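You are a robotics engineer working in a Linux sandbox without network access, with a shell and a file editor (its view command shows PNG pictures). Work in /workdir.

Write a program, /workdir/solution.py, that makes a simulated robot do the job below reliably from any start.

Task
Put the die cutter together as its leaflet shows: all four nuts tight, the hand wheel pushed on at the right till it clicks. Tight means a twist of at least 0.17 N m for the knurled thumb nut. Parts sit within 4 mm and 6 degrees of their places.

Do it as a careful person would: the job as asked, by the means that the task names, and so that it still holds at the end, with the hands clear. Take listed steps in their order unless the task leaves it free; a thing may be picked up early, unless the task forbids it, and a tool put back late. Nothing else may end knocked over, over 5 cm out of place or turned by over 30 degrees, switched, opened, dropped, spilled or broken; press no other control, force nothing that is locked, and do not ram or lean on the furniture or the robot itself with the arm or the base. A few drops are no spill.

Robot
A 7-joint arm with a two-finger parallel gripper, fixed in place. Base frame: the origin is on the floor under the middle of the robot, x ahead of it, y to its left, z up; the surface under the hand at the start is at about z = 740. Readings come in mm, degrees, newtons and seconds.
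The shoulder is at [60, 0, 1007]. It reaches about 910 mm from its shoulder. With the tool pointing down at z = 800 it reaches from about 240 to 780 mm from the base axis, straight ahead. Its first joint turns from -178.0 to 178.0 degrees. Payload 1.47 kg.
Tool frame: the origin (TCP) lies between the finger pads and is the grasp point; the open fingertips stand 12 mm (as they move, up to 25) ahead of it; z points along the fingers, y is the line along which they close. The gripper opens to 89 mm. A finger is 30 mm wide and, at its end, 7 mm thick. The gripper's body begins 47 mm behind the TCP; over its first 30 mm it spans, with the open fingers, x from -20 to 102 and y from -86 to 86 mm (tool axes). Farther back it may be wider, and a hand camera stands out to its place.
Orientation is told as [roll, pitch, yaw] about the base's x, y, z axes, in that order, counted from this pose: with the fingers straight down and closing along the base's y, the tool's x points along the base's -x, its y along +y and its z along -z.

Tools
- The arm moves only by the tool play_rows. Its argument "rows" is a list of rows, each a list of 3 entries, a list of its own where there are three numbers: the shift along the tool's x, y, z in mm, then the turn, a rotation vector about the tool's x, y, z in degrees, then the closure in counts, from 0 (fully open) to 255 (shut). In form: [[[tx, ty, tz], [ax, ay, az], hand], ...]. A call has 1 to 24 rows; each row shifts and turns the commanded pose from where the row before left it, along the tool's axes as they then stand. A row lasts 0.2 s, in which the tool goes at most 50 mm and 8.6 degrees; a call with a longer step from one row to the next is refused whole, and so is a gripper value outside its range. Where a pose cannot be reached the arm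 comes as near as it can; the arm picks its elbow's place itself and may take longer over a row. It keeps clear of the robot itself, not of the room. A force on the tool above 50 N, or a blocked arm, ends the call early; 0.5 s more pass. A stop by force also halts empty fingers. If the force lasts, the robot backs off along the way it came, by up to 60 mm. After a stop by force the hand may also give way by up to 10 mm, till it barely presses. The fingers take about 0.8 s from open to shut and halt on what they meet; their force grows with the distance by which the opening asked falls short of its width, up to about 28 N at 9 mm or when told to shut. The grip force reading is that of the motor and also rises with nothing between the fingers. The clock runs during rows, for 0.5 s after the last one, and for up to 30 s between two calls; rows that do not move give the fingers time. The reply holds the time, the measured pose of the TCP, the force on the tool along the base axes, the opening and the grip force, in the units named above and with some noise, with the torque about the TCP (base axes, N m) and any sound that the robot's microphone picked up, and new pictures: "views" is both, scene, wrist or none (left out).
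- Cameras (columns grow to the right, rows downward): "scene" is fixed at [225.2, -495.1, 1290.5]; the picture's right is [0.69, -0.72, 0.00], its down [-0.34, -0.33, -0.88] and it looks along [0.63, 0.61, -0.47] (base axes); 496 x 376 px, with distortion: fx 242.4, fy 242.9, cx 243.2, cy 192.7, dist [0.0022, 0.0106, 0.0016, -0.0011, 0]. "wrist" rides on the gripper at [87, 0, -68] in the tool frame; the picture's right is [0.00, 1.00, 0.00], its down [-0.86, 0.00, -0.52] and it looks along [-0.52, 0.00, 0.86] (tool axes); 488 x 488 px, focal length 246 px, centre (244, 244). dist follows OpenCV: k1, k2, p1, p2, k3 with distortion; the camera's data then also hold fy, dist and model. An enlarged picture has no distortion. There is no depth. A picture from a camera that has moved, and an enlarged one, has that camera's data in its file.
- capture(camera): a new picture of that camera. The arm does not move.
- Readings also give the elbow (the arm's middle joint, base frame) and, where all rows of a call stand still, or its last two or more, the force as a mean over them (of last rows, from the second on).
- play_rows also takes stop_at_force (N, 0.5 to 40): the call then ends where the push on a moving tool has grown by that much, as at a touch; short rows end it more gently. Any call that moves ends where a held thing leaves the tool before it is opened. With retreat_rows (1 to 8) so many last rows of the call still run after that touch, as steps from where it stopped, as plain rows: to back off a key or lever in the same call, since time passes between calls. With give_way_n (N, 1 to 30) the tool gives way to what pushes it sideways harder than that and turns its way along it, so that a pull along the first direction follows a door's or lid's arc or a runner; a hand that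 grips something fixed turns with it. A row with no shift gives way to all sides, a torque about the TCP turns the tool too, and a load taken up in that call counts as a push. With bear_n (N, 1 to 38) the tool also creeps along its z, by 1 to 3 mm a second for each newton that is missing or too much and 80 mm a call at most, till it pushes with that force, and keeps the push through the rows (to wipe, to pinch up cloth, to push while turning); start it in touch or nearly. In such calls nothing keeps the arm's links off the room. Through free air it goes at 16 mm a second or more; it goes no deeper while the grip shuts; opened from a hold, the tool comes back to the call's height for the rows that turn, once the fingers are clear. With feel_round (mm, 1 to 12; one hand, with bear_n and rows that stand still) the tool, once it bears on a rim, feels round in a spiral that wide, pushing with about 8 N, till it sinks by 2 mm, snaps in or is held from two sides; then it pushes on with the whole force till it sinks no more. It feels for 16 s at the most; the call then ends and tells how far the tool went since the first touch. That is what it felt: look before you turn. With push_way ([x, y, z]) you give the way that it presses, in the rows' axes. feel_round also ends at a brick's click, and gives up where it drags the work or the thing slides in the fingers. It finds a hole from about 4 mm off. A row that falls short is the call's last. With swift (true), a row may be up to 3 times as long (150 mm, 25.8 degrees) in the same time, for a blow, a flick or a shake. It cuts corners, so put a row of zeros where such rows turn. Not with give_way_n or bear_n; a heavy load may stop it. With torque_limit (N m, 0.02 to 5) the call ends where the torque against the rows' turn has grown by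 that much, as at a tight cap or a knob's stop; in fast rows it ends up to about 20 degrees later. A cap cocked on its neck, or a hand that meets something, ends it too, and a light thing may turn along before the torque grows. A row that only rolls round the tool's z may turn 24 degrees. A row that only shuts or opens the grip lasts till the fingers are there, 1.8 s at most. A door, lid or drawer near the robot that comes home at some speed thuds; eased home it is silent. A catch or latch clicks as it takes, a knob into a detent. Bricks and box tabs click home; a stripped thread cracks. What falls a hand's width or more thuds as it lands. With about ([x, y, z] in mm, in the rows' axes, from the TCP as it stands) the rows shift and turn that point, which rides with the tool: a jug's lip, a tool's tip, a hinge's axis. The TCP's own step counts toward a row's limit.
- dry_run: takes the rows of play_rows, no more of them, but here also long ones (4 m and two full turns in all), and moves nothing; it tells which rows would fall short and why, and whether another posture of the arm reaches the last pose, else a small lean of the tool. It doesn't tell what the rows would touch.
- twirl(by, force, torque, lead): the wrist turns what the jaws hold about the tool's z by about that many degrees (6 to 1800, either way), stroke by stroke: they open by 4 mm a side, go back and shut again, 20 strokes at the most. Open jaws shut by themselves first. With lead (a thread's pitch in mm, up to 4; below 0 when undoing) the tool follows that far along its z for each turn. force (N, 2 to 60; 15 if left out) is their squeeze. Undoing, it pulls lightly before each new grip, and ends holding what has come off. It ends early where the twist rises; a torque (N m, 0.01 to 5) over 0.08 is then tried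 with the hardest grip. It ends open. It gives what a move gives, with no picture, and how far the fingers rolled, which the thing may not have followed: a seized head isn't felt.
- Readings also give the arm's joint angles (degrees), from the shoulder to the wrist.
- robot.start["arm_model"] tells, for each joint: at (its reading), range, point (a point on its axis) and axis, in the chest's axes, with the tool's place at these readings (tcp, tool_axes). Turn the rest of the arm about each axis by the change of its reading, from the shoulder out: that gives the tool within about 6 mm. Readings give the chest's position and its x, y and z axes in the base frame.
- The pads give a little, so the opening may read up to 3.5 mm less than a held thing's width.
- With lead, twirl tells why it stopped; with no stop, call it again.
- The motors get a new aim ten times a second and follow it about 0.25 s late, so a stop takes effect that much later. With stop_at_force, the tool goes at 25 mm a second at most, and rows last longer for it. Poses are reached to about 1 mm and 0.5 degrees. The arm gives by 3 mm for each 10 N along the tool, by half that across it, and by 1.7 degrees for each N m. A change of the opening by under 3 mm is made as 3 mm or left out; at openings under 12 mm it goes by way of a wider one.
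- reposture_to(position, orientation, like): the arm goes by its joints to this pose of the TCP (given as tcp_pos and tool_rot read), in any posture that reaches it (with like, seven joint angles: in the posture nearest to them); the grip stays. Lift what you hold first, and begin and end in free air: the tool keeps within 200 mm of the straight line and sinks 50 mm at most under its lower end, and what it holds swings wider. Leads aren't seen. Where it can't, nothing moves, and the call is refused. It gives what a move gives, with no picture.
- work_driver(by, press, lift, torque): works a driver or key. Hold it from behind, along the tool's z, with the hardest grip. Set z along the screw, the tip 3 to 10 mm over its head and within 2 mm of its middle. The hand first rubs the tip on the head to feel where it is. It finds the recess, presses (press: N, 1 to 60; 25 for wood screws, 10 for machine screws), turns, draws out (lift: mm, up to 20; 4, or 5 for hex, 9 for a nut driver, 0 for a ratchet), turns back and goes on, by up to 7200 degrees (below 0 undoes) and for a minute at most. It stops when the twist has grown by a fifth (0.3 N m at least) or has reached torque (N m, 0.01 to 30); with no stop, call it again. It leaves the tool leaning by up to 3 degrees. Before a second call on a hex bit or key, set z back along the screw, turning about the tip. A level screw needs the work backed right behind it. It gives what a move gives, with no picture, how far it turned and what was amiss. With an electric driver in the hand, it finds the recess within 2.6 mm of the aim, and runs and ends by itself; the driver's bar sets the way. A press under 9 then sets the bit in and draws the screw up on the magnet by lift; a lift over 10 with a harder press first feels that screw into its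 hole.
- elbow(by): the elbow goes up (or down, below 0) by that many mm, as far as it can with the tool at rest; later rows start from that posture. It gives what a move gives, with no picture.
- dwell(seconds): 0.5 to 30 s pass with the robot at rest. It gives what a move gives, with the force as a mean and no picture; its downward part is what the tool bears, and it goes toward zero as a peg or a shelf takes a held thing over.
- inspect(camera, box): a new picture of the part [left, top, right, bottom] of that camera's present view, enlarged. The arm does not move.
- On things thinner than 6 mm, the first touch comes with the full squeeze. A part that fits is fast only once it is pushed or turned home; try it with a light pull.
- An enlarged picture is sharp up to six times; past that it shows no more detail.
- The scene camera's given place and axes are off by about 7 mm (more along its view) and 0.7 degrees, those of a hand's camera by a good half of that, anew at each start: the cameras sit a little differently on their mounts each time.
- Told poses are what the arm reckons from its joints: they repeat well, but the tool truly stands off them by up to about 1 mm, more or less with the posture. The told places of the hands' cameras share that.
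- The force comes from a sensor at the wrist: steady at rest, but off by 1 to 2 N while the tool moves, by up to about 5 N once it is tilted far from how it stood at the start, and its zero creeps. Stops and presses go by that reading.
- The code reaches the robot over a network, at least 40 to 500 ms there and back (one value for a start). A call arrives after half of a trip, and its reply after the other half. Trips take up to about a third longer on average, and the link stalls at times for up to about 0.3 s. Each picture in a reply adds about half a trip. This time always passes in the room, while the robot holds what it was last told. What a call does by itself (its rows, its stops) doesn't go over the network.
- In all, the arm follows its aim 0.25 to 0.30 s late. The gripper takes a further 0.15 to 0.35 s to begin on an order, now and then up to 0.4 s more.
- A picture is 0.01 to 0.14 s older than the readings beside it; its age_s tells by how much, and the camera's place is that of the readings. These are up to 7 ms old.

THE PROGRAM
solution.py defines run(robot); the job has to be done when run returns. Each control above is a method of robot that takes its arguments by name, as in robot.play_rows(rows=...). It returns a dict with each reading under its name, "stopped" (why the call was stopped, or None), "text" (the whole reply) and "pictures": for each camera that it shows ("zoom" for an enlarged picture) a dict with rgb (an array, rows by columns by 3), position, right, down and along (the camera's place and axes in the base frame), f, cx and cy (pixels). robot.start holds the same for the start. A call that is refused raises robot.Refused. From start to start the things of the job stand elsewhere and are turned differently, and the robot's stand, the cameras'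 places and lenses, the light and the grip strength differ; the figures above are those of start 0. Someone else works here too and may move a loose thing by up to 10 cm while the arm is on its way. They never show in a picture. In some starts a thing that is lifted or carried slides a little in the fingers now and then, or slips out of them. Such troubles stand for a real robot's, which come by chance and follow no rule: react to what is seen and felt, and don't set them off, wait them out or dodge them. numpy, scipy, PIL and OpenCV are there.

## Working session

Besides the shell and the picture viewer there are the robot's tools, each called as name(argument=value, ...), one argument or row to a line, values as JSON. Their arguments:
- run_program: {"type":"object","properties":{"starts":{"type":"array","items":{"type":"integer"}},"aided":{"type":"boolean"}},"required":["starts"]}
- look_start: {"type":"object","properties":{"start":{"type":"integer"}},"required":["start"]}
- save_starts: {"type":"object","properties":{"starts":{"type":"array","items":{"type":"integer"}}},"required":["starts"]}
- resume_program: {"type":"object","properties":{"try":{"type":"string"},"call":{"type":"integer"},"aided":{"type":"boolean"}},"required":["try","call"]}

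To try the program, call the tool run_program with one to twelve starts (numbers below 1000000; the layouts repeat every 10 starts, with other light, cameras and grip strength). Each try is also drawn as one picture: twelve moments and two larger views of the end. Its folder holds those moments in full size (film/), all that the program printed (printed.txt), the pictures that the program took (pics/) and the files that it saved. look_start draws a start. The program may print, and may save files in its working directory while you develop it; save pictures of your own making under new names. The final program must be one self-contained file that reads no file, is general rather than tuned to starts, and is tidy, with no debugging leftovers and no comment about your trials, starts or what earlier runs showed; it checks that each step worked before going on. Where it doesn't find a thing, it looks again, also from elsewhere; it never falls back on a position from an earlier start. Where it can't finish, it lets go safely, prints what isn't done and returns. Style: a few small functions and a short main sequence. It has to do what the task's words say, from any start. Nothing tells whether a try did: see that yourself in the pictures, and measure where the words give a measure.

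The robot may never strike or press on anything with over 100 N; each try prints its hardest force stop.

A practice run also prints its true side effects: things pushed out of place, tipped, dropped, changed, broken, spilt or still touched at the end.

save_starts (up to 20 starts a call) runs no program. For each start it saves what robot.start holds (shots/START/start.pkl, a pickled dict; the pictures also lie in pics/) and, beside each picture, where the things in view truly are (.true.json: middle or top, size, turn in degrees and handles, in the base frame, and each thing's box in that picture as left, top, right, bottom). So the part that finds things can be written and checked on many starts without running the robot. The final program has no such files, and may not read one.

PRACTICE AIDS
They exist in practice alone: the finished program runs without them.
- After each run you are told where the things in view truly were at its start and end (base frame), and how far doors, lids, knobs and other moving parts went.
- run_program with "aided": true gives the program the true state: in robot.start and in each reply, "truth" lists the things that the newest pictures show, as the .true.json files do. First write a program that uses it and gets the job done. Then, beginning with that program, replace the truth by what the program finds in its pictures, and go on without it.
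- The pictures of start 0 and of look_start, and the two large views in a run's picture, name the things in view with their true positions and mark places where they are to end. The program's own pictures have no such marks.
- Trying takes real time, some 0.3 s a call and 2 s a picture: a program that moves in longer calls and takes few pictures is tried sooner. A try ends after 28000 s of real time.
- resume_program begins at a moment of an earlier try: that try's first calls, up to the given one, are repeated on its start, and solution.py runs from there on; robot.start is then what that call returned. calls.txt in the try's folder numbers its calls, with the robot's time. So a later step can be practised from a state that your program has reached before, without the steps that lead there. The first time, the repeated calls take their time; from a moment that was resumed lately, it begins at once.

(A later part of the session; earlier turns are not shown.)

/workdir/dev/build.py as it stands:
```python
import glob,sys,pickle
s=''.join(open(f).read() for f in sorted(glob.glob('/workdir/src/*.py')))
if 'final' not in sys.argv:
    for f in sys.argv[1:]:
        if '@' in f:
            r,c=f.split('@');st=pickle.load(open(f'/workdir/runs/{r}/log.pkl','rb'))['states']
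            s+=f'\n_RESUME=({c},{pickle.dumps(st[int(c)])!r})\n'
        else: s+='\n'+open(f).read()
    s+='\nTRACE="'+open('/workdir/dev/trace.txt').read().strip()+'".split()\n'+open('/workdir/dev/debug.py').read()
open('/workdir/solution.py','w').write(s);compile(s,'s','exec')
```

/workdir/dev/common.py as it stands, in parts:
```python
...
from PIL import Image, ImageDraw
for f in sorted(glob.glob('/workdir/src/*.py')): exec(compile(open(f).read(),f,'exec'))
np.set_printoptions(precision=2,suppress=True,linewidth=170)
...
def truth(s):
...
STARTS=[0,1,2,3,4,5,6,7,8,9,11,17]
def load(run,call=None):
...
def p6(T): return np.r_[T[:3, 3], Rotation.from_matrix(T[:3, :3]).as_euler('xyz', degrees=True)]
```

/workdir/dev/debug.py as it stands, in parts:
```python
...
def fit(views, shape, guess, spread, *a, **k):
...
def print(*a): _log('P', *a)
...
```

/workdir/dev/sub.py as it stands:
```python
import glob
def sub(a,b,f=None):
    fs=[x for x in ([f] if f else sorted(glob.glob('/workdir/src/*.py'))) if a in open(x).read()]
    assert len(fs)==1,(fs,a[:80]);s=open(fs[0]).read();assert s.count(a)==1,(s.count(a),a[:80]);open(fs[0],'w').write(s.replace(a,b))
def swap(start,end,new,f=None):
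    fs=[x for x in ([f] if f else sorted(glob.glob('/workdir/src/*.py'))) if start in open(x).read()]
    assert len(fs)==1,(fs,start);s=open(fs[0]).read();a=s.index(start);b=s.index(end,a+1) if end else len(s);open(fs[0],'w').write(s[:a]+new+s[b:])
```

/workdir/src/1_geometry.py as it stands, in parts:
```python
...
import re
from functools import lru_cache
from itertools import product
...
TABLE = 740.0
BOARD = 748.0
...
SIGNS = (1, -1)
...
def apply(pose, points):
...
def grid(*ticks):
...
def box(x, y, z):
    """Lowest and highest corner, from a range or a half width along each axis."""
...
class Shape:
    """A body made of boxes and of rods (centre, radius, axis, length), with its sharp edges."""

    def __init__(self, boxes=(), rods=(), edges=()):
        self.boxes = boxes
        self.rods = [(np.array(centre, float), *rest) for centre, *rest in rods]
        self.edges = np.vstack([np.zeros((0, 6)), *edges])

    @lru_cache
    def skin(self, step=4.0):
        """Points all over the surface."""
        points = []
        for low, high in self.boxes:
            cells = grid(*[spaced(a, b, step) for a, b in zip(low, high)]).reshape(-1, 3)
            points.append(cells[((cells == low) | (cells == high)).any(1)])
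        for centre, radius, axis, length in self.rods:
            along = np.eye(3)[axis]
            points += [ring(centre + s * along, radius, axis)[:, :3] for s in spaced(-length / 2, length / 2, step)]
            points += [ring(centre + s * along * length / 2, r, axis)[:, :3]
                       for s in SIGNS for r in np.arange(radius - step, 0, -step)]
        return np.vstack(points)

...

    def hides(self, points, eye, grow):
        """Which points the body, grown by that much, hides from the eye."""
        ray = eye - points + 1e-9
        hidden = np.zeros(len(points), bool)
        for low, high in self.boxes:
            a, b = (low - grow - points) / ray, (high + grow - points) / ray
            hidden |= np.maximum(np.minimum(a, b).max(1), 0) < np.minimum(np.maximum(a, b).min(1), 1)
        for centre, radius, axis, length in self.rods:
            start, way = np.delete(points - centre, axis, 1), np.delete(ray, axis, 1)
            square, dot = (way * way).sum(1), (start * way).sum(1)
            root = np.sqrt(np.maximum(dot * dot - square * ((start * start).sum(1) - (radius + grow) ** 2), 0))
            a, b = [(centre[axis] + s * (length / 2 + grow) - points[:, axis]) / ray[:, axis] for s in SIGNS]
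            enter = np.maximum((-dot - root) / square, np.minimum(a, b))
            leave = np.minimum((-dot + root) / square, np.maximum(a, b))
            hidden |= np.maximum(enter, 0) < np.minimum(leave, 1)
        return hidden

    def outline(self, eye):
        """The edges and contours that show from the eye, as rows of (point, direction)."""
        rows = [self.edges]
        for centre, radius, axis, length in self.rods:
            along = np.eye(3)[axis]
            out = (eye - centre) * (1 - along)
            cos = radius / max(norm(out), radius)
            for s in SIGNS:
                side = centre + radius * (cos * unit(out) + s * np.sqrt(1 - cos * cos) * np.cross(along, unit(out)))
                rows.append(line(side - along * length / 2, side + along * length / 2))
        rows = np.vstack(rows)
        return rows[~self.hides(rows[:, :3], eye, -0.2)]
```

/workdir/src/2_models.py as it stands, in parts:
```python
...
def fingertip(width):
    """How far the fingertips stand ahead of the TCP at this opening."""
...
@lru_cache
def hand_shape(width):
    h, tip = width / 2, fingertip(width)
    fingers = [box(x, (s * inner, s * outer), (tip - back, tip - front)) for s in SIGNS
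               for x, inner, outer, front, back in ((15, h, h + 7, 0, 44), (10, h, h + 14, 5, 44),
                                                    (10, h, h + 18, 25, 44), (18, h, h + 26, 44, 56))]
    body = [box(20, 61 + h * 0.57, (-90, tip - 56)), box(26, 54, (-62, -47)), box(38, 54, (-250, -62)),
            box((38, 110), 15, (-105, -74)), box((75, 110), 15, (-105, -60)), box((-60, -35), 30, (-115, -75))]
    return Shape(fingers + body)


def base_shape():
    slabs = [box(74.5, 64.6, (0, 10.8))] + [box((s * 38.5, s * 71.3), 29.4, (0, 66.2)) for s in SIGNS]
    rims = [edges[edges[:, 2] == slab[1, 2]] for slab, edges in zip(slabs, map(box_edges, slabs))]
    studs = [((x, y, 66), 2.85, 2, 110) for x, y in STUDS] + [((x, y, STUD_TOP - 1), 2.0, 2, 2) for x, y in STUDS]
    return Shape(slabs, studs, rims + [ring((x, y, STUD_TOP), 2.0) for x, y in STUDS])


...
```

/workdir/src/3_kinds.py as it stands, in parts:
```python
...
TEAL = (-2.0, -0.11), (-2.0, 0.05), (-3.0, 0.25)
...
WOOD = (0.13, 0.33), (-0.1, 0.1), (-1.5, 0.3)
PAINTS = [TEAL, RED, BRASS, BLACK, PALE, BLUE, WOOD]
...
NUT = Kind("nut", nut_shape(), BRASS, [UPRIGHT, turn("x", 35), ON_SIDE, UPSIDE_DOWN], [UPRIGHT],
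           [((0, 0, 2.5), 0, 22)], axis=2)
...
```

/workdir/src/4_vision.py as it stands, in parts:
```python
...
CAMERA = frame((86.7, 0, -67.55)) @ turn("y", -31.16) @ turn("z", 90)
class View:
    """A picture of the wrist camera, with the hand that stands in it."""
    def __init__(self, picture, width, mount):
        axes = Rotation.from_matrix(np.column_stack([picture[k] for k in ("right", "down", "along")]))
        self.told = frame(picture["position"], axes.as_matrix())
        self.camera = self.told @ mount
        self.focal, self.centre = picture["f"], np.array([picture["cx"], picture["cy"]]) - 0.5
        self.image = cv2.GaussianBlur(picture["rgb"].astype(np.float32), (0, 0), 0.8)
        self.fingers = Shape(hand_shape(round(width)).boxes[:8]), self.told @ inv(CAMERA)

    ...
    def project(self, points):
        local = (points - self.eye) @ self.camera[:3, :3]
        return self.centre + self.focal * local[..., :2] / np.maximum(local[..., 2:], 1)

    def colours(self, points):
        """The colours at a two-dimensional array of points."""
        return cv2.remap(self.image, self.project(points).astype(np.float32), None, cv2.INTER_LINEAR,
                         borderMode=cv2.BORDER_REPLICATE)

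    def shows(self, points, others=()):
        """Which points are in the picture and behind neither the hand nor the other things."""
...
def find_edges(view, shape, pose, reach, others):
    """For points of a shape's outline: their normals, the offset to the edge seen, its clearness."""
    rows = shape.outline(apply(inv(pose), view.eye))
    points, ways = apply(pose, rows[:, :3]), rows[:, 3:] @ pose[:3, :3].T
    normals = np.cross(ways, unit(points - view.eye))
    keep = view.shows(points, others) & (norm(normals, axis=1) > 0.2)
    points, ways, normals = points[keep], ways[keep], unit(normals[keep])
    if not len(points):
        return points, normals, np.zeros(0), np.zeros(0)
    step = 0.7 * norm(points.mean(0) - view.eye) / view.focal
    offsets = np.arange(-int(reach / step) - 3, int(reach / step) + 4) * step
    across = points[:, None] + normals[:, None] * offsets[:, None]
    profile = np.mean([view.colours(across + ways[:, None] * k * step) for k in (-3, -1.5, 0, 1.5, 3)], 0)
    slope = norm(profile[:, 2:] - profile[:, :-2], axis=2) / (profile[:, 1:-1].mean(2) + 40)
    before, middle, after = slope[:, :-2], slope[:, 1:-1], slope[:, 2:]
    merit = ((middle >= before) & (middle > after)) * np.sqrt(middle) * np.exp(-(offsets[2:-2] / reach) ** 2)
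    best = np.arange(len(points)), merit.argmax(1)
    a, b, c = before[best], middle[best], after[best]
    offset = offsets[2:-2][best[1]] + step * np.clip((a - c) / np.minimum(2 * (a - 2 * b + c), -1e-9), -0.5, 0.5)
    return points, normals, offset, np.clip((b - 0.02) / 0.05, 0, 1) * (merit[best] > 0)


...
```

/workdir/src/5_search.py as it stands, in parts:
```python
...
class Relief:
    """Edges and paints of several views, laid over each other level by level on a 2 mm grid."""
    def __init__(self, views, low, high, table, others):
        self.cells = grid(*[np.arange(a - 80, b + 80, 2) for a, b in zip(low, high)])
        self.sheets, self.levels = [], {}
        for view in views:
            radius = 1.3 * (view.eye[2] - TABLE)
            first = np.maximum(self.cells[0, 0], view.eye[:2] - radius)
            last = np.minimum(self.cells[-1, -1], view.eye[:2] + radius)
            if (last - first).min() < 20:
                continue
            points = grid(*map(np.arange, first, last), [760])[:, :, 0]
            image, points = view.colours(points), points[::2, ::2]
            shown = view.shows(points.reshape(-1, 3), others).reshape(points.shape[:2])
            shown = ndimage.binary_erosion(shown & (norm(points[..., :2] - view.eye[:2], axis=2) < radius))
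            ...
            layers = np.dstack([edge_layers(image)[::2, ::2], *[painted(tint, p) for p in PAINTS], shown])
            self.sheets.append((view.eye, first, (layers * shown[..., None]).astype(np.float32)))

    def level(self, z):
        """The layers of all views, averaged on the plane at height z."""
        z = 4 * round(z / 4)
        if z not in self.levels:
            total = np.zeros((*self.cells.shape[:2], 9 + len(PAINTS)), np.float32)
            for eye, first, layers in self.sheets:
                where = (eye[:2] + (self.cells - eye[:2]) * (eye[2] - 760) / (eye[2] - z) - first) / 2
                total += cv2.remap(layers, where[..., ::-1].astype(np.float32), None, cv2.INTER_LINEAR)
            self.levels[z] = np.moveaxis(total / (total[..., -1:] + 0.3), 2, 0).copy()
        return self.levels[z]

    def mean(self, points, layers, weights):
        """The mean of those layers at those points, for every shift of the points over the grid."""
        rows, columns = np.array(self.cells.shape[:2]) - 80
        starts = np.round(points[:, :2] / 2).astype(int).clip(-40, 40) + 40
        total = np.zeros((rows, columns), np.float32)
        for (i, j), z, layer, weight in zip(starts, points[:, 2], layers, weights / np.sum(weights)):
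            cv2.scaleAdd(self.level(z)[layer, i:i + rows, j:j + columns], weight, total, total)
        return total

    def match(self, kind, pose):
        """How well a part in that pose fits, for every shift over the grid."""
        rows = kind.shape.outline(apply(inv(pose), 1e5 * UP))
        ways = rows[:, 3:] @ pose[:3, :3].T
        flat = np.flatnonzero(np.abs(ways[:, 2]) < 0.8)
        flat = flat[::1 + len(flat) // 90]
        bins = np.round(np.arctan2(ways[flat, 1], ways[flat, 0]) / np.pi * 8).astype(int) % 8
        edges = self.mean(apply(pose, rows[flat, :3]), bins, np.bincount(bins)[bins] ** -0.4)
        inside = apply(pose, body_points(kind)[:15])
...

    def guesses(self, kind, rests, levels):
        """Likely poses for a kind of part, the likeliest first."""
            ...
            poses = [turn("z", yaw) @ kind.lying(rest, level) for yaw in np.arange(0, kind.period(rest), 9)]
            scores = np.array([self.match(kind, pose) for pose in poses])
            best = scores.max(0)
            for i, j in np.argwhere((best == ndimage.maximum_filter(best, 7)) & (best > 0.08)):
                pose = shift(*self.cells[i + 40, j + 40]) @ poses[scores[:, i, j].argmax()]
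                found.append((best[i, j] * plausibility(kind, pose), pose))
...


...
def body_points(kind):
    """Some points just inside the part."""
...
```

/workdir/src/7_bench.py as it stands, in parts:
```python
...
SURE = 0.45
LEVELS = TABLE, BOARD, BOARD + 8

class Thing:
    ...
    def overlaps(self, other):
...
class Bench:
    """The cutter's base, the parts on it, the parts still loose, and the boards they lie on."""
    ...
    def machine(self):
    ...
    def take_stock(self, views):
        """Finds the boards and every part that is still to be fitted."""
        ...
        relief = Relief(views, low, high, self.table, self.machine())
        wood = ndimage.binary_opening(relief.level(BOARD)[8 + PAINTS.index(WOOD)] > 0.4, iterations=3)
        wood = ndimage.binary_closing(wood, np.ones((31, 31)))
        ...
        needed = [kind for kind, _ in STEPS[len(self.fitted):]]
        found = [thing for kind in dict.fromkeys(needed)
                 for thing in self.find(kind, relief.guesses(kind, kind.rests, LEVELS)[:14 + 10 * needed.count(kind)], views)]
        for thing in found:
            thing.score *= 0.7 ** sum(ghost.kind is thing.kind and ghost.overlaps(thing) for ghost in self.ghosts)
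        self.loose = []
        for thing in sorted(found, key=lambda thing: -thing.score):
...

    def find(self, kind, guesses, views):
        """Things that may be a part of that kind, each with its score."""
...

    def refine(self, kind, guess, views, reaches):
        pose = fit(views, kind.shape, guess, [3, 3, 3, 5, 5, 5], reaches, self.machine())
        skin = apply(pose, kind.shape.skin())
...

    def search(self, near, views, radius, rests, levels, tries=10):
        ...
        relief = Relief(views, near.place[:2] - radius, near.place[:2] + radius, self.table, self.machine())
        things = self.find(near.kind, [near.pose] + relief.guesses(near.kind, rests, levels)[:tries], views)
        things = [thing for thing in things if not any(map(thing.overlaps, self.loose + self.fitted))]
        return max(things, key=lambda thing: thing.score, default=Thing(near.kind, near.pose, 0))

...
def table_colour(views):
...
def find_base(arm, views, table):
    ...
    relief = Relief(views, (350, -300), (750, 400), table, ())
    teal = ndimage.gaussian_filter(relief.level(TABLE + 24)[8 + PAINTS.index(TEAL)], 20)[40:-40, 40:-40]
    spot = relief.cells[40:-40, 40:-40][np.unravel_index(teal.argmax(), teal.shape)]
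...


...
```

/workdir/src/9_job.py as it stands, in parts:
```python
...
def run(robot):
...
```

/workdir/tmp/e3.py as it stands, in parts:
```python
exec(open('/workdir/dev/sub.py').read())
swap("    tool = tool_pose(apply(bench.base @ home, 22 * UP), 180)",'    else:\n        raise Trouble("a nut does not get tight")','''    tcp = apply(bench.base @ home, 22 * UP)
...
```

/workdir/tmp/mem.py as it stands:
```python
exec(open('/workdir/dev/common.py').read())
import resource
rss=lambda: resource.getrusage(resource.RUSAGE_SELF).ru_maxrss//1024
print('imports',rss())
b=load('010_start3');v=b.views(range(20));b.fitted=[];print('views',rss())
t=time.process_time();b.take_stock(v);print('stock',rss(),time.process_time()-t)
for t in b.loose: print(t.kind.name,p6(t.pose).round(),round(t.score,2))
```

```bash
cd /workdir && rm -rf runs/016_start* && cat > tmp/e4.py <<'EOF'
exec(open('/workdir/dev/sub.py').read())
sub('cv2.GaussianBlur(picture["rgb"].astype(np.float32), (0, 0), 0.8)','cv2.GaussianBlur(np.ascontiguousarray(picture["rgb"], np.uint8), (0, 0), 0.8)')
sub("                         borderMode=cv2.BORDER_REPLICATE)","                         borderMode=cv2.BORDER_REPLICATE).astype(np.float32)")
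sub("            self.sheets.append((view.eye, first, (layers * shown[..., None]).astype(np.float32)))",
    "            self.sheets.append((view.eye, first, ((layers * 120 + 60) * shown[..., None]).round().astype(np.uint8)))")
swap("    def level(self, z):","    def match(",'''    def level(self, z):
        """The layers of all views, averaged on the plane at height z; 60 stands for 0 and 180 for 1."""
        z = 4 * round(z / 4)
        if z not in self.levels:
            total = np.zeros((*self.cells.shape[:2], 9 + len(PAINTS)), np.uint16)
            for eye, first, layers in self.sheets:
                where = (eye[:2] + (self.cells - eye[:2]) * (eye[2] - 760) / (eye[2] - z) - first) / 2
                total += cv2.remap(layers, where[..., ::-1].astype(np.float32), None, cv2.INTER_LINEAR)
            count = total[..., -1] / 180 + 0.3
            self.levels[z] = [((total[..., k] + 18) / count).round().astype(np.uint8) for k in range(8 + len(PAINTS))]
        return self.levels[z]

    def painted(self, paint, z):
        """The share of the views that show that paint on the plane at height z."""
        return self.level(z)[8 + PAINTS.index(paint)] / 120 - 0.5

    def mean(self, points, layer):
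        """The mean of a layer at those points, for every shift of the points over the grid."""
        rows, columns = np.array(self.cells.shape[:2]) - 80
        total = np.zeros((rows, columns), np.float32)
        for (i, j), z in zip(np.round(points[:, :2] / 2).astype(int).clip(-40, 40) + 40, points[:, 2]):
            cv2.accumulate(self.level(z)[layer][i:i + rows, j:j + columns], total)
        return total / (120 * len(points)) - 0.5

''')
swap("        edges = self.mean(apply(pose","    def guesses(",'''        points, weights = apply(pose, rows[flat, :3]), (np.bincount(bins) ** 0.6).astype(np.float32)
        edges = sum(weights[k] * self.mean(points[bins == k], k) for k in np.unique(bins)) / weights.sum()
        paint = self.mean(apply(pose, body_points(kind)[:15]), 8 + PAINTS.index(kind.paint))
        return edges * np.sqrt(np.maximum(paint, 0))

''')
sub("relief.level(BOARD)[8 + PAINTS.index(WOOD)] > 0.4","relief.painted(WOOD, BOARD) > 0.4")
sub("relief.level(TABLE + 24)[8 + PAINTS.index(TEAL)]","relief.painted(TEAL, TABLE + 24)")
sub("LEVELS = TABLE, BOARD, BOARD + 8","LEVELS = TABLE, BOARD + 2")
sub('''            scores = np.array([self.match(kind, pose) for pose in poses])
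            best = scores.max(0)
''','''            best, choice = 0, 0
            for k, pose in enumerate(poses):
                score = self.match(kind, pose)
                best, choice = np.maximum(score, best), np.where(score > best, k, choice)
''')
sub("poses[scores[:, i, j].argmax()]","poses[choice[i, j]]")
EOF
python tmp/e4.py; OMP_NUM_THREADS=1 OPENBLAS_NUM_THREADS=1 python tmp/mem.py; cat dev/t5.py; cat dev/t4.py | head -20
```

```text
imports 84
views 135
stock 297 65.99409870800001
cap [662. 373. 755.   1.   0.  16.] 0.87
tall block [479. 160. 763.   0.  -0.  13.] 0.83
tall block [437. -32. 763.   0.   0.  10.] 0.82
cutting plate [736. 269. 760.   1.  -0.  -0.] 0.81
cap [701. 187. 753.  -4.  -8. 111.] 0.78
nut [ 567. -132.  755.   -1.   -0.    0.] 0.78
nut [ 414. -102.  746.   -0.    1.    9.] 0.78
short block [462. 481. 760.   0.  -0.  93.] 0.75
nut [587. -88. 755.  -0.  -1.   9.] 0.73
short block [548. 364. 768.   0.  -0.  22.] 0.73
steel roller [ 782. -172.  764.    0.   -0.  171.] 0.71
bridge [816. 367. 761.   6.   2.  75.] 0.7
drive roller [ 719. -162.  762.   -1.    0.   -9.] 0.7
hand wheel [ 647. -152.  774.   -0.   -0.   -9.] 0.69
nut [ 546. -241.  750.   41.   -1.  -10.] 0.69
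exec(open('/workdir/dev/common.py').read())
cal=pickle.load(open('tmp/cal.pkl','rb'))
def p6(T): return np.r_[T[:3, 3], Rotation.from_matrix(T[:3, :3]).as_euler('xyz', degrees=True)].round()
out={}
for s in eval(sys.argv[1]):
    L=pickle.load(open(f'runs/008_start{s}/log.pkl','rb'));b,m=cal[s]
    V=[View(l['pic'],89,m) for l in L[:20]]
    B=Bench.__new__(Bench);B.base=b;B.fitted=[];B.table=table_colour(V);t=time.time();B.take_stock(V);print('start',s,round(time.time()-t),len(B.loose),'min score',min(t.score for t in B.loose))
    out[s]=dict(base=b,boards=B.boards,loose=[(t.kind.name,t.pose,t.score) for t in B.loose])
    pickle.dump(out[s],open(f'tmp/stock{s}.pkl','wb'))
exec(open('/workdir/dev/common.py').read())
cal=pickle.load(open('tmp/cal.pkl','rb'));ims=[]
for s,kind,c in ((1,WHEEL,(648,-214,775)),(3,SHORT,(547,364,766)),(3,PLATE,(735,270,759)),(3,BRIDGE,(815,367,761))):
    L=pickle.load(open(f'runs/008_start{s}/log.pkl','rb'));b,m=cal[s]
    V=[View(l['pic'],89,m) for l in L[:20]]
    P=grid(np.arange(300,440,6),np.arange(-200,400,6),[740]).reshape(-1,3)
    ref=np.median(np.vstack([v.colours(P[None])[0][v.shows(P)] for v in V]),0)
    O=[(BASE,b)];c=np.array(c,float);R=Relief(V,c[:2]-30,c[:2]+30,ref,O);res=[]
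    for g,sc in R.guesses(kind,2,(740,748)):
        vs=sorted([v for v in V if v.shows(g[None,:3,3],O)[0]],key=lambda v:norm(v.eye-g[:3,3]))[:4]
        T=fit(vs,kind.shape,g,[3,3,3,5,5,5],(5,4,3,2,2,1.5),O);lk=likeness(vs,kind,T,ref,O);res.append((lk,T,vs))
        print(kind.name,round(sc,2),round(lk,2),g[:3,3]-c,T[:3,3]-c,angle(T[:3,2],UP).round(),len(vs))
    lk,T,vs=max(res,key=lambda r:r[0])
    for v in (vs*2)[:4]:
        im=np.pad(draw(v,[(kind.shape,T)],2.5),((200,200),(200,200),(0,0)));u=(v.project(c)*2.5).astype(int)+200;ims.append(im[u[1]-190:u[1]+190,u[0]-190:u[0]+190])
sheet(ims,4)
```

```bash
cd /workdir && cat > tmp/prof.py <<'EOF'
exec(open('/workdir/dev/common.py').read())
import cProfile,pstats
cv2.setNumThreads(1)
b=load('010_start3');v=b.views(range(20));b.fitted=[]
cProfile.run('b.take_stock(v)','/tmp/p');pstats.Stats('/tmp/p').sort_stats('cumtime').print_stats(22)
EOF
OMP_NUM_THREADS=1 OPENBLAS_NUM_THREADS=1 python tmp/prof.py | cut -c1-130 | tail -28
```

```text
   Ordered by: cumulative time
   List reduced from 289 to 22 due to restriction <22>

   ncalls  tottime  percall  cumtime  percall filename:lineno(function)
        1    0.000    0.000   84.283   84.283 {built-in method builtins.exec}
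        1    0.001    0.001   84.283   84.283 <string>:1(<module>)
        1    0.003    0.003   84.282   84.282 /workdir/src/7_bench.py:34(take_stock)
        9    0.043    0.005   52.063    5.785 /workdir/src/7_bench.py:52(find)
      259    0.013    0.000   45.429    0.175 /workdir/src/7_bench.py:62(refine)
     8240    4.219    0.001   40.805    0.005 /workdir/src/4_vision.py:42(find_edges)
      259    0.334    0.001   37.930    0.146 /workdir/src/4_vision.py:69(fit)
    14810    1.257    0.000   28.368    0.002 /workdir/src/4_vision.py:31(shows)
    38716   13.926    0.000   26.622    0.001 /workdir/src/1_geometry.py:135(hides)
        9    0.634    0.070   21.889    2.432 /workdir/src/5_search.py:80(guesses)
      856    0.511    0.001   17.546    0.020 /workdir/src/5_search.py:68(match)
     5224    2.474    0.000   14.912    0.003 /workdir/src/5_search.py:60(mean)
     1115    0.481    0.000   10.596    0.010 {built-in method builtins.sum}
     5224    0.467    0.000   10.115    0.002 /workdir/src/5_search.py:76(<genexpr>)
   981848    9.879    0.000    9.879    0.000 {method 'reduce' of 'numpy.ufunc' objects}
        1    0.245    0.245    9.769    9.769 /workdir/src/5_search.py:27(__init__)
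     9096    0.921    0.000    8.126    0.001 /workdir/src/1_geometry.py:152(outline)
    76021    4.252    0.000    7.798    0.000 /workdir/src/5_search.py:44(level)
    42250    0.226    0.000    7.731    0.000 /workdir/src/4_vision.py:26(colours)
      259    0.022    0.000    6.895    0.027 /workdir/src/5_search.py:108(likeness)
    57060    5.717    0.000    5.777    0.000 /workdir/src/4_vision.py:22(project)
      259    0.105    0.000    4.970    0.019 /workdir/src/4_vision.py:82(support)
```

```bash
cd /workdir && cat > tmp/e5.py <<'EOF'
exec(open('/workdir/dev/sub.py').read())
swap("    def hides(self","    def outline(",'''    def hides(self, points, eye, grow):
        """Which points the body, grown by that much, hides from the eye."""
        start = np.ascontiguousarray(points.T)
        ray = eye[:, None] - start + 1e-9

        def crosses(low, high, enter=0, leave=1):
            a, b = (low[:, None] - grow - start) / ray, (high[:, None] + grow - start) / ray
            return np.maximum(np.minimum(a, b).max(0), enter) < np.minimum(np.maximum(a, b).min(0), leave)

        hidden = np.zeros(len(points), bool)
        if not crosses(*self.bounds).any():
            return hidden
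        for low, high in self.boxes:
            hidden |= crosses(low, high)
        for centre, radius, axis, length in self.rods:
            half, across = np.where(np.arange(3) == axis, length / 2, radius), np.arange(3) != axis
            offset, way = (start - centre[:, None])[across], ray[across]
            square, dot = (way * way).sum(0), (offset * way).sum(0)
            root = np.sqrt(np.maximum(dot * dot - square * ((offset * offset).sum(0) - (radius + grow) ** 2), 0))
            hidden |= crosses(centre - half, centre + half, np.maximum((-dot - root) / square, 0),
                              np.minimum((-dot + root) / square, 1))
        return hidden

''')
sub("        self.edges = np.vstack([np.zeros((0, 6)), *edges])\n","        self.edges = np.vstack([np.zeros((0, 6)), *edges])\n        self.bounds = self.skin(999).min(0) - 1, self.skin(999).max(0) + 1\n")
sub("    @lru_cache\n    def skin(","    @cache\n    def skin(")
sub("from functools import lru_cache","from functools import cache")
for f in glob.glob('/workdir/src/*.py'):
    s=open(f).read().replace('@lru_cache','@cache');open(f,'w').write(s)
sub("self.fingers = Shape(hand_shape(round(width)).boxes[:8]), self.told @ inv(CAMERA)","self.fingers = fingers_shape(round(width)), self.told @ inv(CAMERA)")
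swap("@cache\ndef hand_shape","def base_shape",'''@cache
def fingers_shape(width):
    h, tip = width / 2, fingertip(width)
    return Shape([box(x, (s * h, s * (h + thickness)), (tip - back, tip - front)) for s in SIGNS
                  for x, thickness, front, back in ((15, 7, 0, 44), (10, 14, 5, 44), (10, 18, 25, 44), (18, 26, 44, 56))])


@cache
def hand_shape(width):
    body = [box(20, 61 + width * 0.285, (-90, fingertip(width) - 56)), box(26, 54, (-62, -47)), box(38, 54, (-250, -62))]
    camera = [box((38, 110), 15, (-105, -74)), box((75, 110), 15, (-105, -60)), box((-60, -35), 30, (-115, -75))]
    return Shape(fingers_shape(width).boxes + body + camera)


''')
sub('''        local = (points - self.eye) @ self.camera[:3, :3]
        return self.centre + self.focal * local[..., :2] / np.maximum(local[..., 2:], 1)''','''        local = self.camera[:3, :3].T @ points.reshape(-1, 3).T - (self.eye @ self.camera[:3, :3])[:, None]
        pixels = self.centre[:, None] + self.focal * local[:2] / np.maximum(local[2], 1)
        return np.stack(pixels, -1).reshape(*points.shape[:-1], 2)''')
sub("    profile = np.mean([view.colours(across + ways[:, None] * k * step) for k in (-3, -1.5, 0, 1.5, 3)], 0)",
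    "    profile = sum(view.colours(across + ways[:, None] * k * step) for k in (-3, -1.5, 0, 1.5, 3)) / 5")
sub("slope = norm(profile[:, 2:] - profile[:, :-2], axis=2) / (profile[:, 1:-1].mean(2) + 40)",
    "slope = np.sqrt(np.square(profile[:, 2:] - profile[:, :-2]) @ np.ones(3)) / (profile[:, 1:-1] @ np.ones(3) / 3 + 40)")
sub("[:14 + 10 * needed.count(kind)]","[:8 + 8 * needed.count(kind)]")
EOF
python tmp/e5.py; OMP_NUM_THREADS=1 OPENBLAS_NUM_THREADS=1 python tmp/prof.py | cut -c1-130 | tail -24 | head -14
sed -i 's/B.fitted=\[\];/B.fitted=[];B.ghosts=[];/' dev/t5.py
export OMP_NUM_THREADS=1 OPENBLAS_NUM_THREADS=1; (python dev/t5.py "[0,1,2,3,4,5]" > tmp/o1 &) ; python dev/t5.py "[6,7,8,9,11,17]" > tmp/o2; sleep 15; cat tmp/o1 tmp/o2
cat > tmp/cmp.py <<'EOF'
exec(open('/workdir/dev/common.py').read())
for s in STARTS:
    L=pickle.load(open(f'tmp/stock{s}.pkl','rb'))['loose'];T=truth(s)
    print(s,[(n,p6(p).round().tolist(),round(sc,2)) for n,p,sc in L if min(norm(np.array(t['centre'])-p[:3,3]) for t in T)>12])
EOF
python tmp/cmp.py
```

```text
        1    0.000    0.000   46.925   46.925 {built-in method builtins.exec}
        1    0.001    0.001   46.925   46.925 <string>:1(<module>)
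        1    0.003    0.003   46.924   46.924 /workdir/src/7_bench.py:34(take_stock)
        9    0.551    0.061   20.487    2.276 /workdir/src/5_search.py:80(guesses)
        9    0.014    0.002   18.458    2.051 /workdir/src/7_bench.py:52(find)
      182    0.008    0.000   17.140    0.094 /workdir/src/7_bench.py:62(refine)
      856    0.444    0.001   16.780    0.020 /workdir/src/5_search.py:68(match)
     5776    1.871    0.000   15.169    0.003 /workdir/src/4_vision.py:43(find_edges)
     5224    2.209    0.000   14.542    0.003 /workdir/src/5_search.py:60(mean)
      182    0.178    0.001   14.414    0.079 /workdir/src/4_vision.py:70(fit)
     6814    0.579    0.000   14.232    0.002 {built-in method builtins.sum}
     5224    0.439    0.000    9.547    0.002 /workdir/src/5_search.py:76(<genexpr>)
    76021    4.494    0.000    8.242    0.000 /workdir/src/5_search.py:44(level)
        1    0.232    0.232    7.432    7.432 /workdir/src/5_search.py:27(__init__)
start 0 44 15 min score 0.6163301297180706
start 1 50 15 min score 0.5250516585740403
start 2 46 15 min score 0.5801709200422824
start 3 48 15 min score 0.34378221328509173
start 4 54 15 min score 0.6705280174636383
start 5 55 15 min score 0.6453408232522768
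start 6 47 15 min score 0.5302313096124887
start 7 48 15 min score 0.6268058247249229
start 8 45 15 min score 0.43565037696445985
start 9 55 15 min score 0.5281453535778223
start 11 52 15 min score 0.4915934686510709
start 17 53 15 min score 0.6439190794474514
0 []
1 []
2 []
3 [('nut', [535.0, 619.0, 751.0, 75.0, 1.0, 179.0], np.float64(0.34))]
4 []
5 []
6 []
7 []
8 []
9 []
11 []
17 []
```

```bash
cd /workdir && cat > tmp/a.py <<'EOF'
exec(open('/workdir/dev/common.py').read())
cal=pickle.load(open('tmp/cal.pkl','rb'));s=3
L=pickle.load(open(f'runs/008_start{s}/log.pkl','rb'));b,m=cal[s]
V=[View(l['pic'],89,m) for l in L[:20]]
B=Bench.__new__(Bench);B.base=b;B.fitted=[];B.ghosts=[];B.table=table_colour(V)
R=Relief(V,(270,b[1,3]-400),(880,b[1,3]+540),B.table,B.machine())
G=R.guesses(NUT,NUT.rests,LEVELS);print(len(G))
print([(i,tuple(g[:2,3].astype(int).tolist())) for i,g in enumerate(G[:44])])
for i,g in enumerate(G):
    if norm(g[:2,3]-(545,-240))<12: t=B.find(NUT,[g],V)[0];print(i,p6(g).round(),p6(t.pose).round(),round(t.score,2))
EOF
python tmp/a.py
```

```text
123
[(0, (568, -130)), (1, (568, -130)), (2, (588, -86)), (3, (588, -88)), (4, (416, -100)), (5, (534, 617)), (6, (490, 617)), (7, (506, 617)), (8, (440, 617)), (9, (450, 617)), (10, (520, 617)), (11, (722, 615)), (12, (730, 615)), (13, (566, -132)), (14, (642, 615)), (15, (598, 615)), (16, (650, 615)), (17, (416, -98)), (18, (634, 615)), (19, (416, -100)), (20, (708, 613)), (21, (738, 615)), (22, (618, 615)), (23, (486, 617)), (24, (720, 613)), (25, (674, 615)), (26, (636, 613)), (27, (702, 615)), (28, (686, 615)), (29, (594, 613)), (30, (694, 613)), (31, (626, 613)), (32, (614, 613)), (33, (448, 617)), (34, (400, 617)), (35, (668, 613)), (36, (680, 613)), (37, (408, 617)), (38, (586, -88)), (39, (518, 617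)), (40, (564, -134)), (41, (534, 615)), (42, (754, 613)), (43, (398, 617))]
51 [ 546. -244.  747.    0.    0.    9.] [ 546. -243.  748.    0.    2.    9.] 0.52
52 [ 548. -240.  750.   35.    0.  -36.] [ 546. -241.  750.   31.    8.  -31.] 0.68
58 [ 546. -244.  747.  180.    0.    9.] [ 545. -244.  746.  175.    2.    9.] 0.47
62 [ 552. -238.  751.   90.    0.  -27.] [ 551. -239.  751.   91.   -0.  -24.] 0.4
67 [ 546. -242.  757.    0.    0.    9.] [ 547. -242.  755.    5.   -1.    9.] 0.4
68 [ 546. -242.  757.  180.    0.    9.] [ 546. -242.  754. -177.   -4.    9.] 0.49
69 [ 552. -238.  761.   90.    0.  -18.] [ 552. -238.  761.   94.   -0.  -10.] 0.39
76 [ 546. -242.  760.   35.   -0.   45.] [ 548. -243.  759.   28.    1.   45.] 0.4
```

```bash
cd /workdir && cat > tmp/e6.py <<'EOF'
exec(open('/workdir/dev/sub.py').read())
swap("        edges = sum(weights[k] * self.mean","    def guesses(",'''        edges = sum(weights[k] * self.root_mean(points[bins == k], k) for k in np.unique(bins)) / weights.sum()
        return edges ** 2 * self.root_mean(apply(pose, body_points(kind)[:15]), 8 + PAINTS.index(kind.paint))

''')
sub('''    def mean(self, points, layer):
        """The mean of a layer''','''    def root_mean(self, points, layer):
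        """The root of the mean of a layer''')
sub("        return total / (120 * len(points)) - 0.5","        return np.sqrt(np.maximum(total / (120 * len(points)) - 0.5, 0))")
sub("(best > 0.08)","(best > 0.05)")
EOF
python tmp/e6.py; python tmp/a.py;export OMP_NUM_THREADS=1 OPENBLAS_NUM_THREADS=1; (python dev/t5.py "[0,1,2,3,4,5]" > tmp/o1 &) ; python dev/t5.py "[6,7,8,9,11,17]" > tmp/o2; sleep 15; cat tmp/o1 tmp/o2 | cut -c1-32 | paste - - -; python tmp/cmp.py | paste -s
```

```text
191
[(0, (568, -130)), (1, (568, -132)), (2, (588, -86)), (3, (588, -88)), (4, (416, -100)), (5, (566, -132)), (6, (416, -98)), (7, (416, -100)), (8, (586, -88)), (9, (564, -134)), (10, (490, 617)), (11, (534, 617)), (12, (440, 617)), (13, (506, 617)), (14, (450, 617)), (15, (520, 617)), (16, (722, 615)), (17, (730, 615)), (18, (584, -92)), (19, (598, 615)), (20, (650, 615)), (21, (642, 615)), (22, (634, 615)), (23, (708, 613)), (24, (738, 615)), (25, (720, 613)), (26, (618, 615)), (27, (486, 617)), (28, (414, -104)), (29, (674, 615)), (30, (636, 613)), (31, (702, 615)), (32, (594, 613)), (33, (686, 615)), (34, (694, 613)), (35, (626, 613)), (36, (614, 613)), (37, (448, 617)), (38, (400, 617)), (39, (668, 613)), (40, (680, 613)), (41, (408, 617)), (42, (518, 615)), (43, (534, 615))]
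44 [ 546. -244.  747.    0.    0.    9.] [ 546. -243.  748.    0.    2.    9.] 0.52
45 [ 548. -240.  750.   35.    0.  -36.] [ 546. -241.  750.   31.    8.  -31.] 0.68
56 [ 546. -244.  747.  180.    0.    9.] [ 545. -244.  746.  175.    2.    9.] 0.47
59 [ 552. -238.  751.   90.    0.  -18.] [ 551. -239.  752.   88.    0.  -17.] 0.39
65 [ 546. -242.  757.    0.    0.    9.] [ 547. -242.  755.    5.   -1.    9.] 0.4
66 [ 546. -242.  757.  180.    0.    0.] [ 546. -242.  754. -177.   -4.   -0.] 0.49
67 [ 552. -238.  761.   90.    0.  -18.] [ 552. -238.  761.   94.   -0.  -10.] 0.39
69 [ 546. -242.  760.   35.   -0.   45.] [ 548. -243.  759.   28.    1.   45.] 0.4
start 0 54 15 min score 0.616330	start 1 55 15 min score 0.525051	start 2 58 15 min score 0.570663
start 3 52 15 min score 0.343782	start 4 55 15 min score 0.670528	start 5 46 15 min score 0.645340
start 6 55 15 min score 0.530231	start 7 53 15 min score 0.626805	start 8 59 15 min score 0.435650
start 9 54 15 min score 0.528145	start 11 50 15 min score 0.48876	start 17 46 15 min score 0.64391
0 []	1 []	2 []	3 [('nut', [535.0, 619.0, 751.0, 75.0, 1.0, 179.0], np.float64(0.34))]	4 []	5 []	6 []	7 []	8 []	9 []	11 []	17 []
```

```bash
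cd /workdir && cat > tmp/e7.py <<'EOF'
exec(open('/workdir/dev/sub.py').read())
swap("        edges = sum(weights[k] * self.root_mean","    def guesses(",'''        edges = sum(weights[k] * self.mean(points[bins == k], k) for k in np.unique(bins)) / weights.sum()
        paint = self.mean(apply(pose, body_points(kind)[:15]), 8 + PAINTS.index(kind.paint))
        return edges * np.sqrt(np.maximum(paint, 0))

''')
sub('''    def root_mean(self, points, layer):
        """The root of the mean of a layer''','''    def mean(self, points, layer):
        """The mean of a layer''')
sub("        return np.sqrt(np.maximum(total / (120 * len(points)) - 0.5, 0))","        return total / (120 * len(points)) - 0.5")
sub("(best > 0.05)","(best > 0.07)")
swap("        found = [thing for kind in dict.fromkeys(needed)","        self.loose = []",'''        found = [thing for kind in dict.fromkeys(needed)
                 for thing in self.find(kind, needed.count(kind), relief, views)]
''')
swap("    def find(self, kind, guesses, views):","        pose = fit(views, kind.shape, guess, [3, 3, 3, 5",'''    def find(self, kind, count, relief, views):
        """Things that may be parts of that kind; it goes on till so many are beyond doubt."""
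        things, certain = [], []
        for guess in relief.guesses(kind, kind.rests, LEVELS)[:30 + 15 * count]:
            if len(certain) < count and not any(map(Thing(kind, guess).overlaps, certain)):
                thing = self.refine(kind, guess, views)
                thing.score *= 0.7 ** sum(ghost.kind is kind and ghost.overlaps(thing) for ghost in self.ghosts)
                things.append(thing)
                if thing.score > 0.65 and not any(map(thing.overlaps, certain)):
                    certain.append(thing)
        return things

    def refine(self, kind, guess, views, reaches=(5, 4, 3, 2, 2, 1.5, 1.5)):
        """The thing that the best views show near a guess, with a score for how sure that is."""
        views = [view for view in views if view.shows(guess[None, :3, 3], self.machine())[0]] or views[:1]
        views = sorted(views, key=lambda view: norm(view.eye - guess[:3, 3]) / view.focal)[:4]
''')
sub('''        things = self.find(near.kind, [near.pose] + relief.guesses(near.kind, rests, levels)[:tries], views)
''','''        guesses = [near.pose] + relief.guesses(near.kind, rests, levels)[:tries]
        things = [self.refine(near.kind, guess, views) for guess in guesses]
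''')
EOF
python tmp/e7.py; export OMP_NUM_THREADS=1 OPENBLAS_NUM_THREADS=1; (python dev/t5.py "[0,1,2,3,4,5]" > tmp/o1 &) ; python dev/t5.py "[6,7,8,9,11,17]" > tmp/o2; sleep 15; cat tmp/o1 tmp/o2 | cut -c1-32 | paste - - -; python tmp/cmp.py | paste -s; python dev/build.py
```

```text
start 0 30 15 min score 0.616330	start 1 55 15 min score 0.525051	start 2 60 15 min score 0.580170
start 3 44 15 min score 0.622428	start 4 25 15 min score 0.670528	start 5 34 15 min score 0.645340
start 6 33 15 min score 0.530231	start 7 33 15 min score 0.626805	start 8 42 15 min score 0.435650
start 9 42 15 min score 0.528145	start 11 62 15 min score 0.49159	start 17 33 15 min score 0.64391
0 []	1 []	2 []	3 []	4 []	5 []	6 []	7 []	8 []	9 []	11 []	17 []
```

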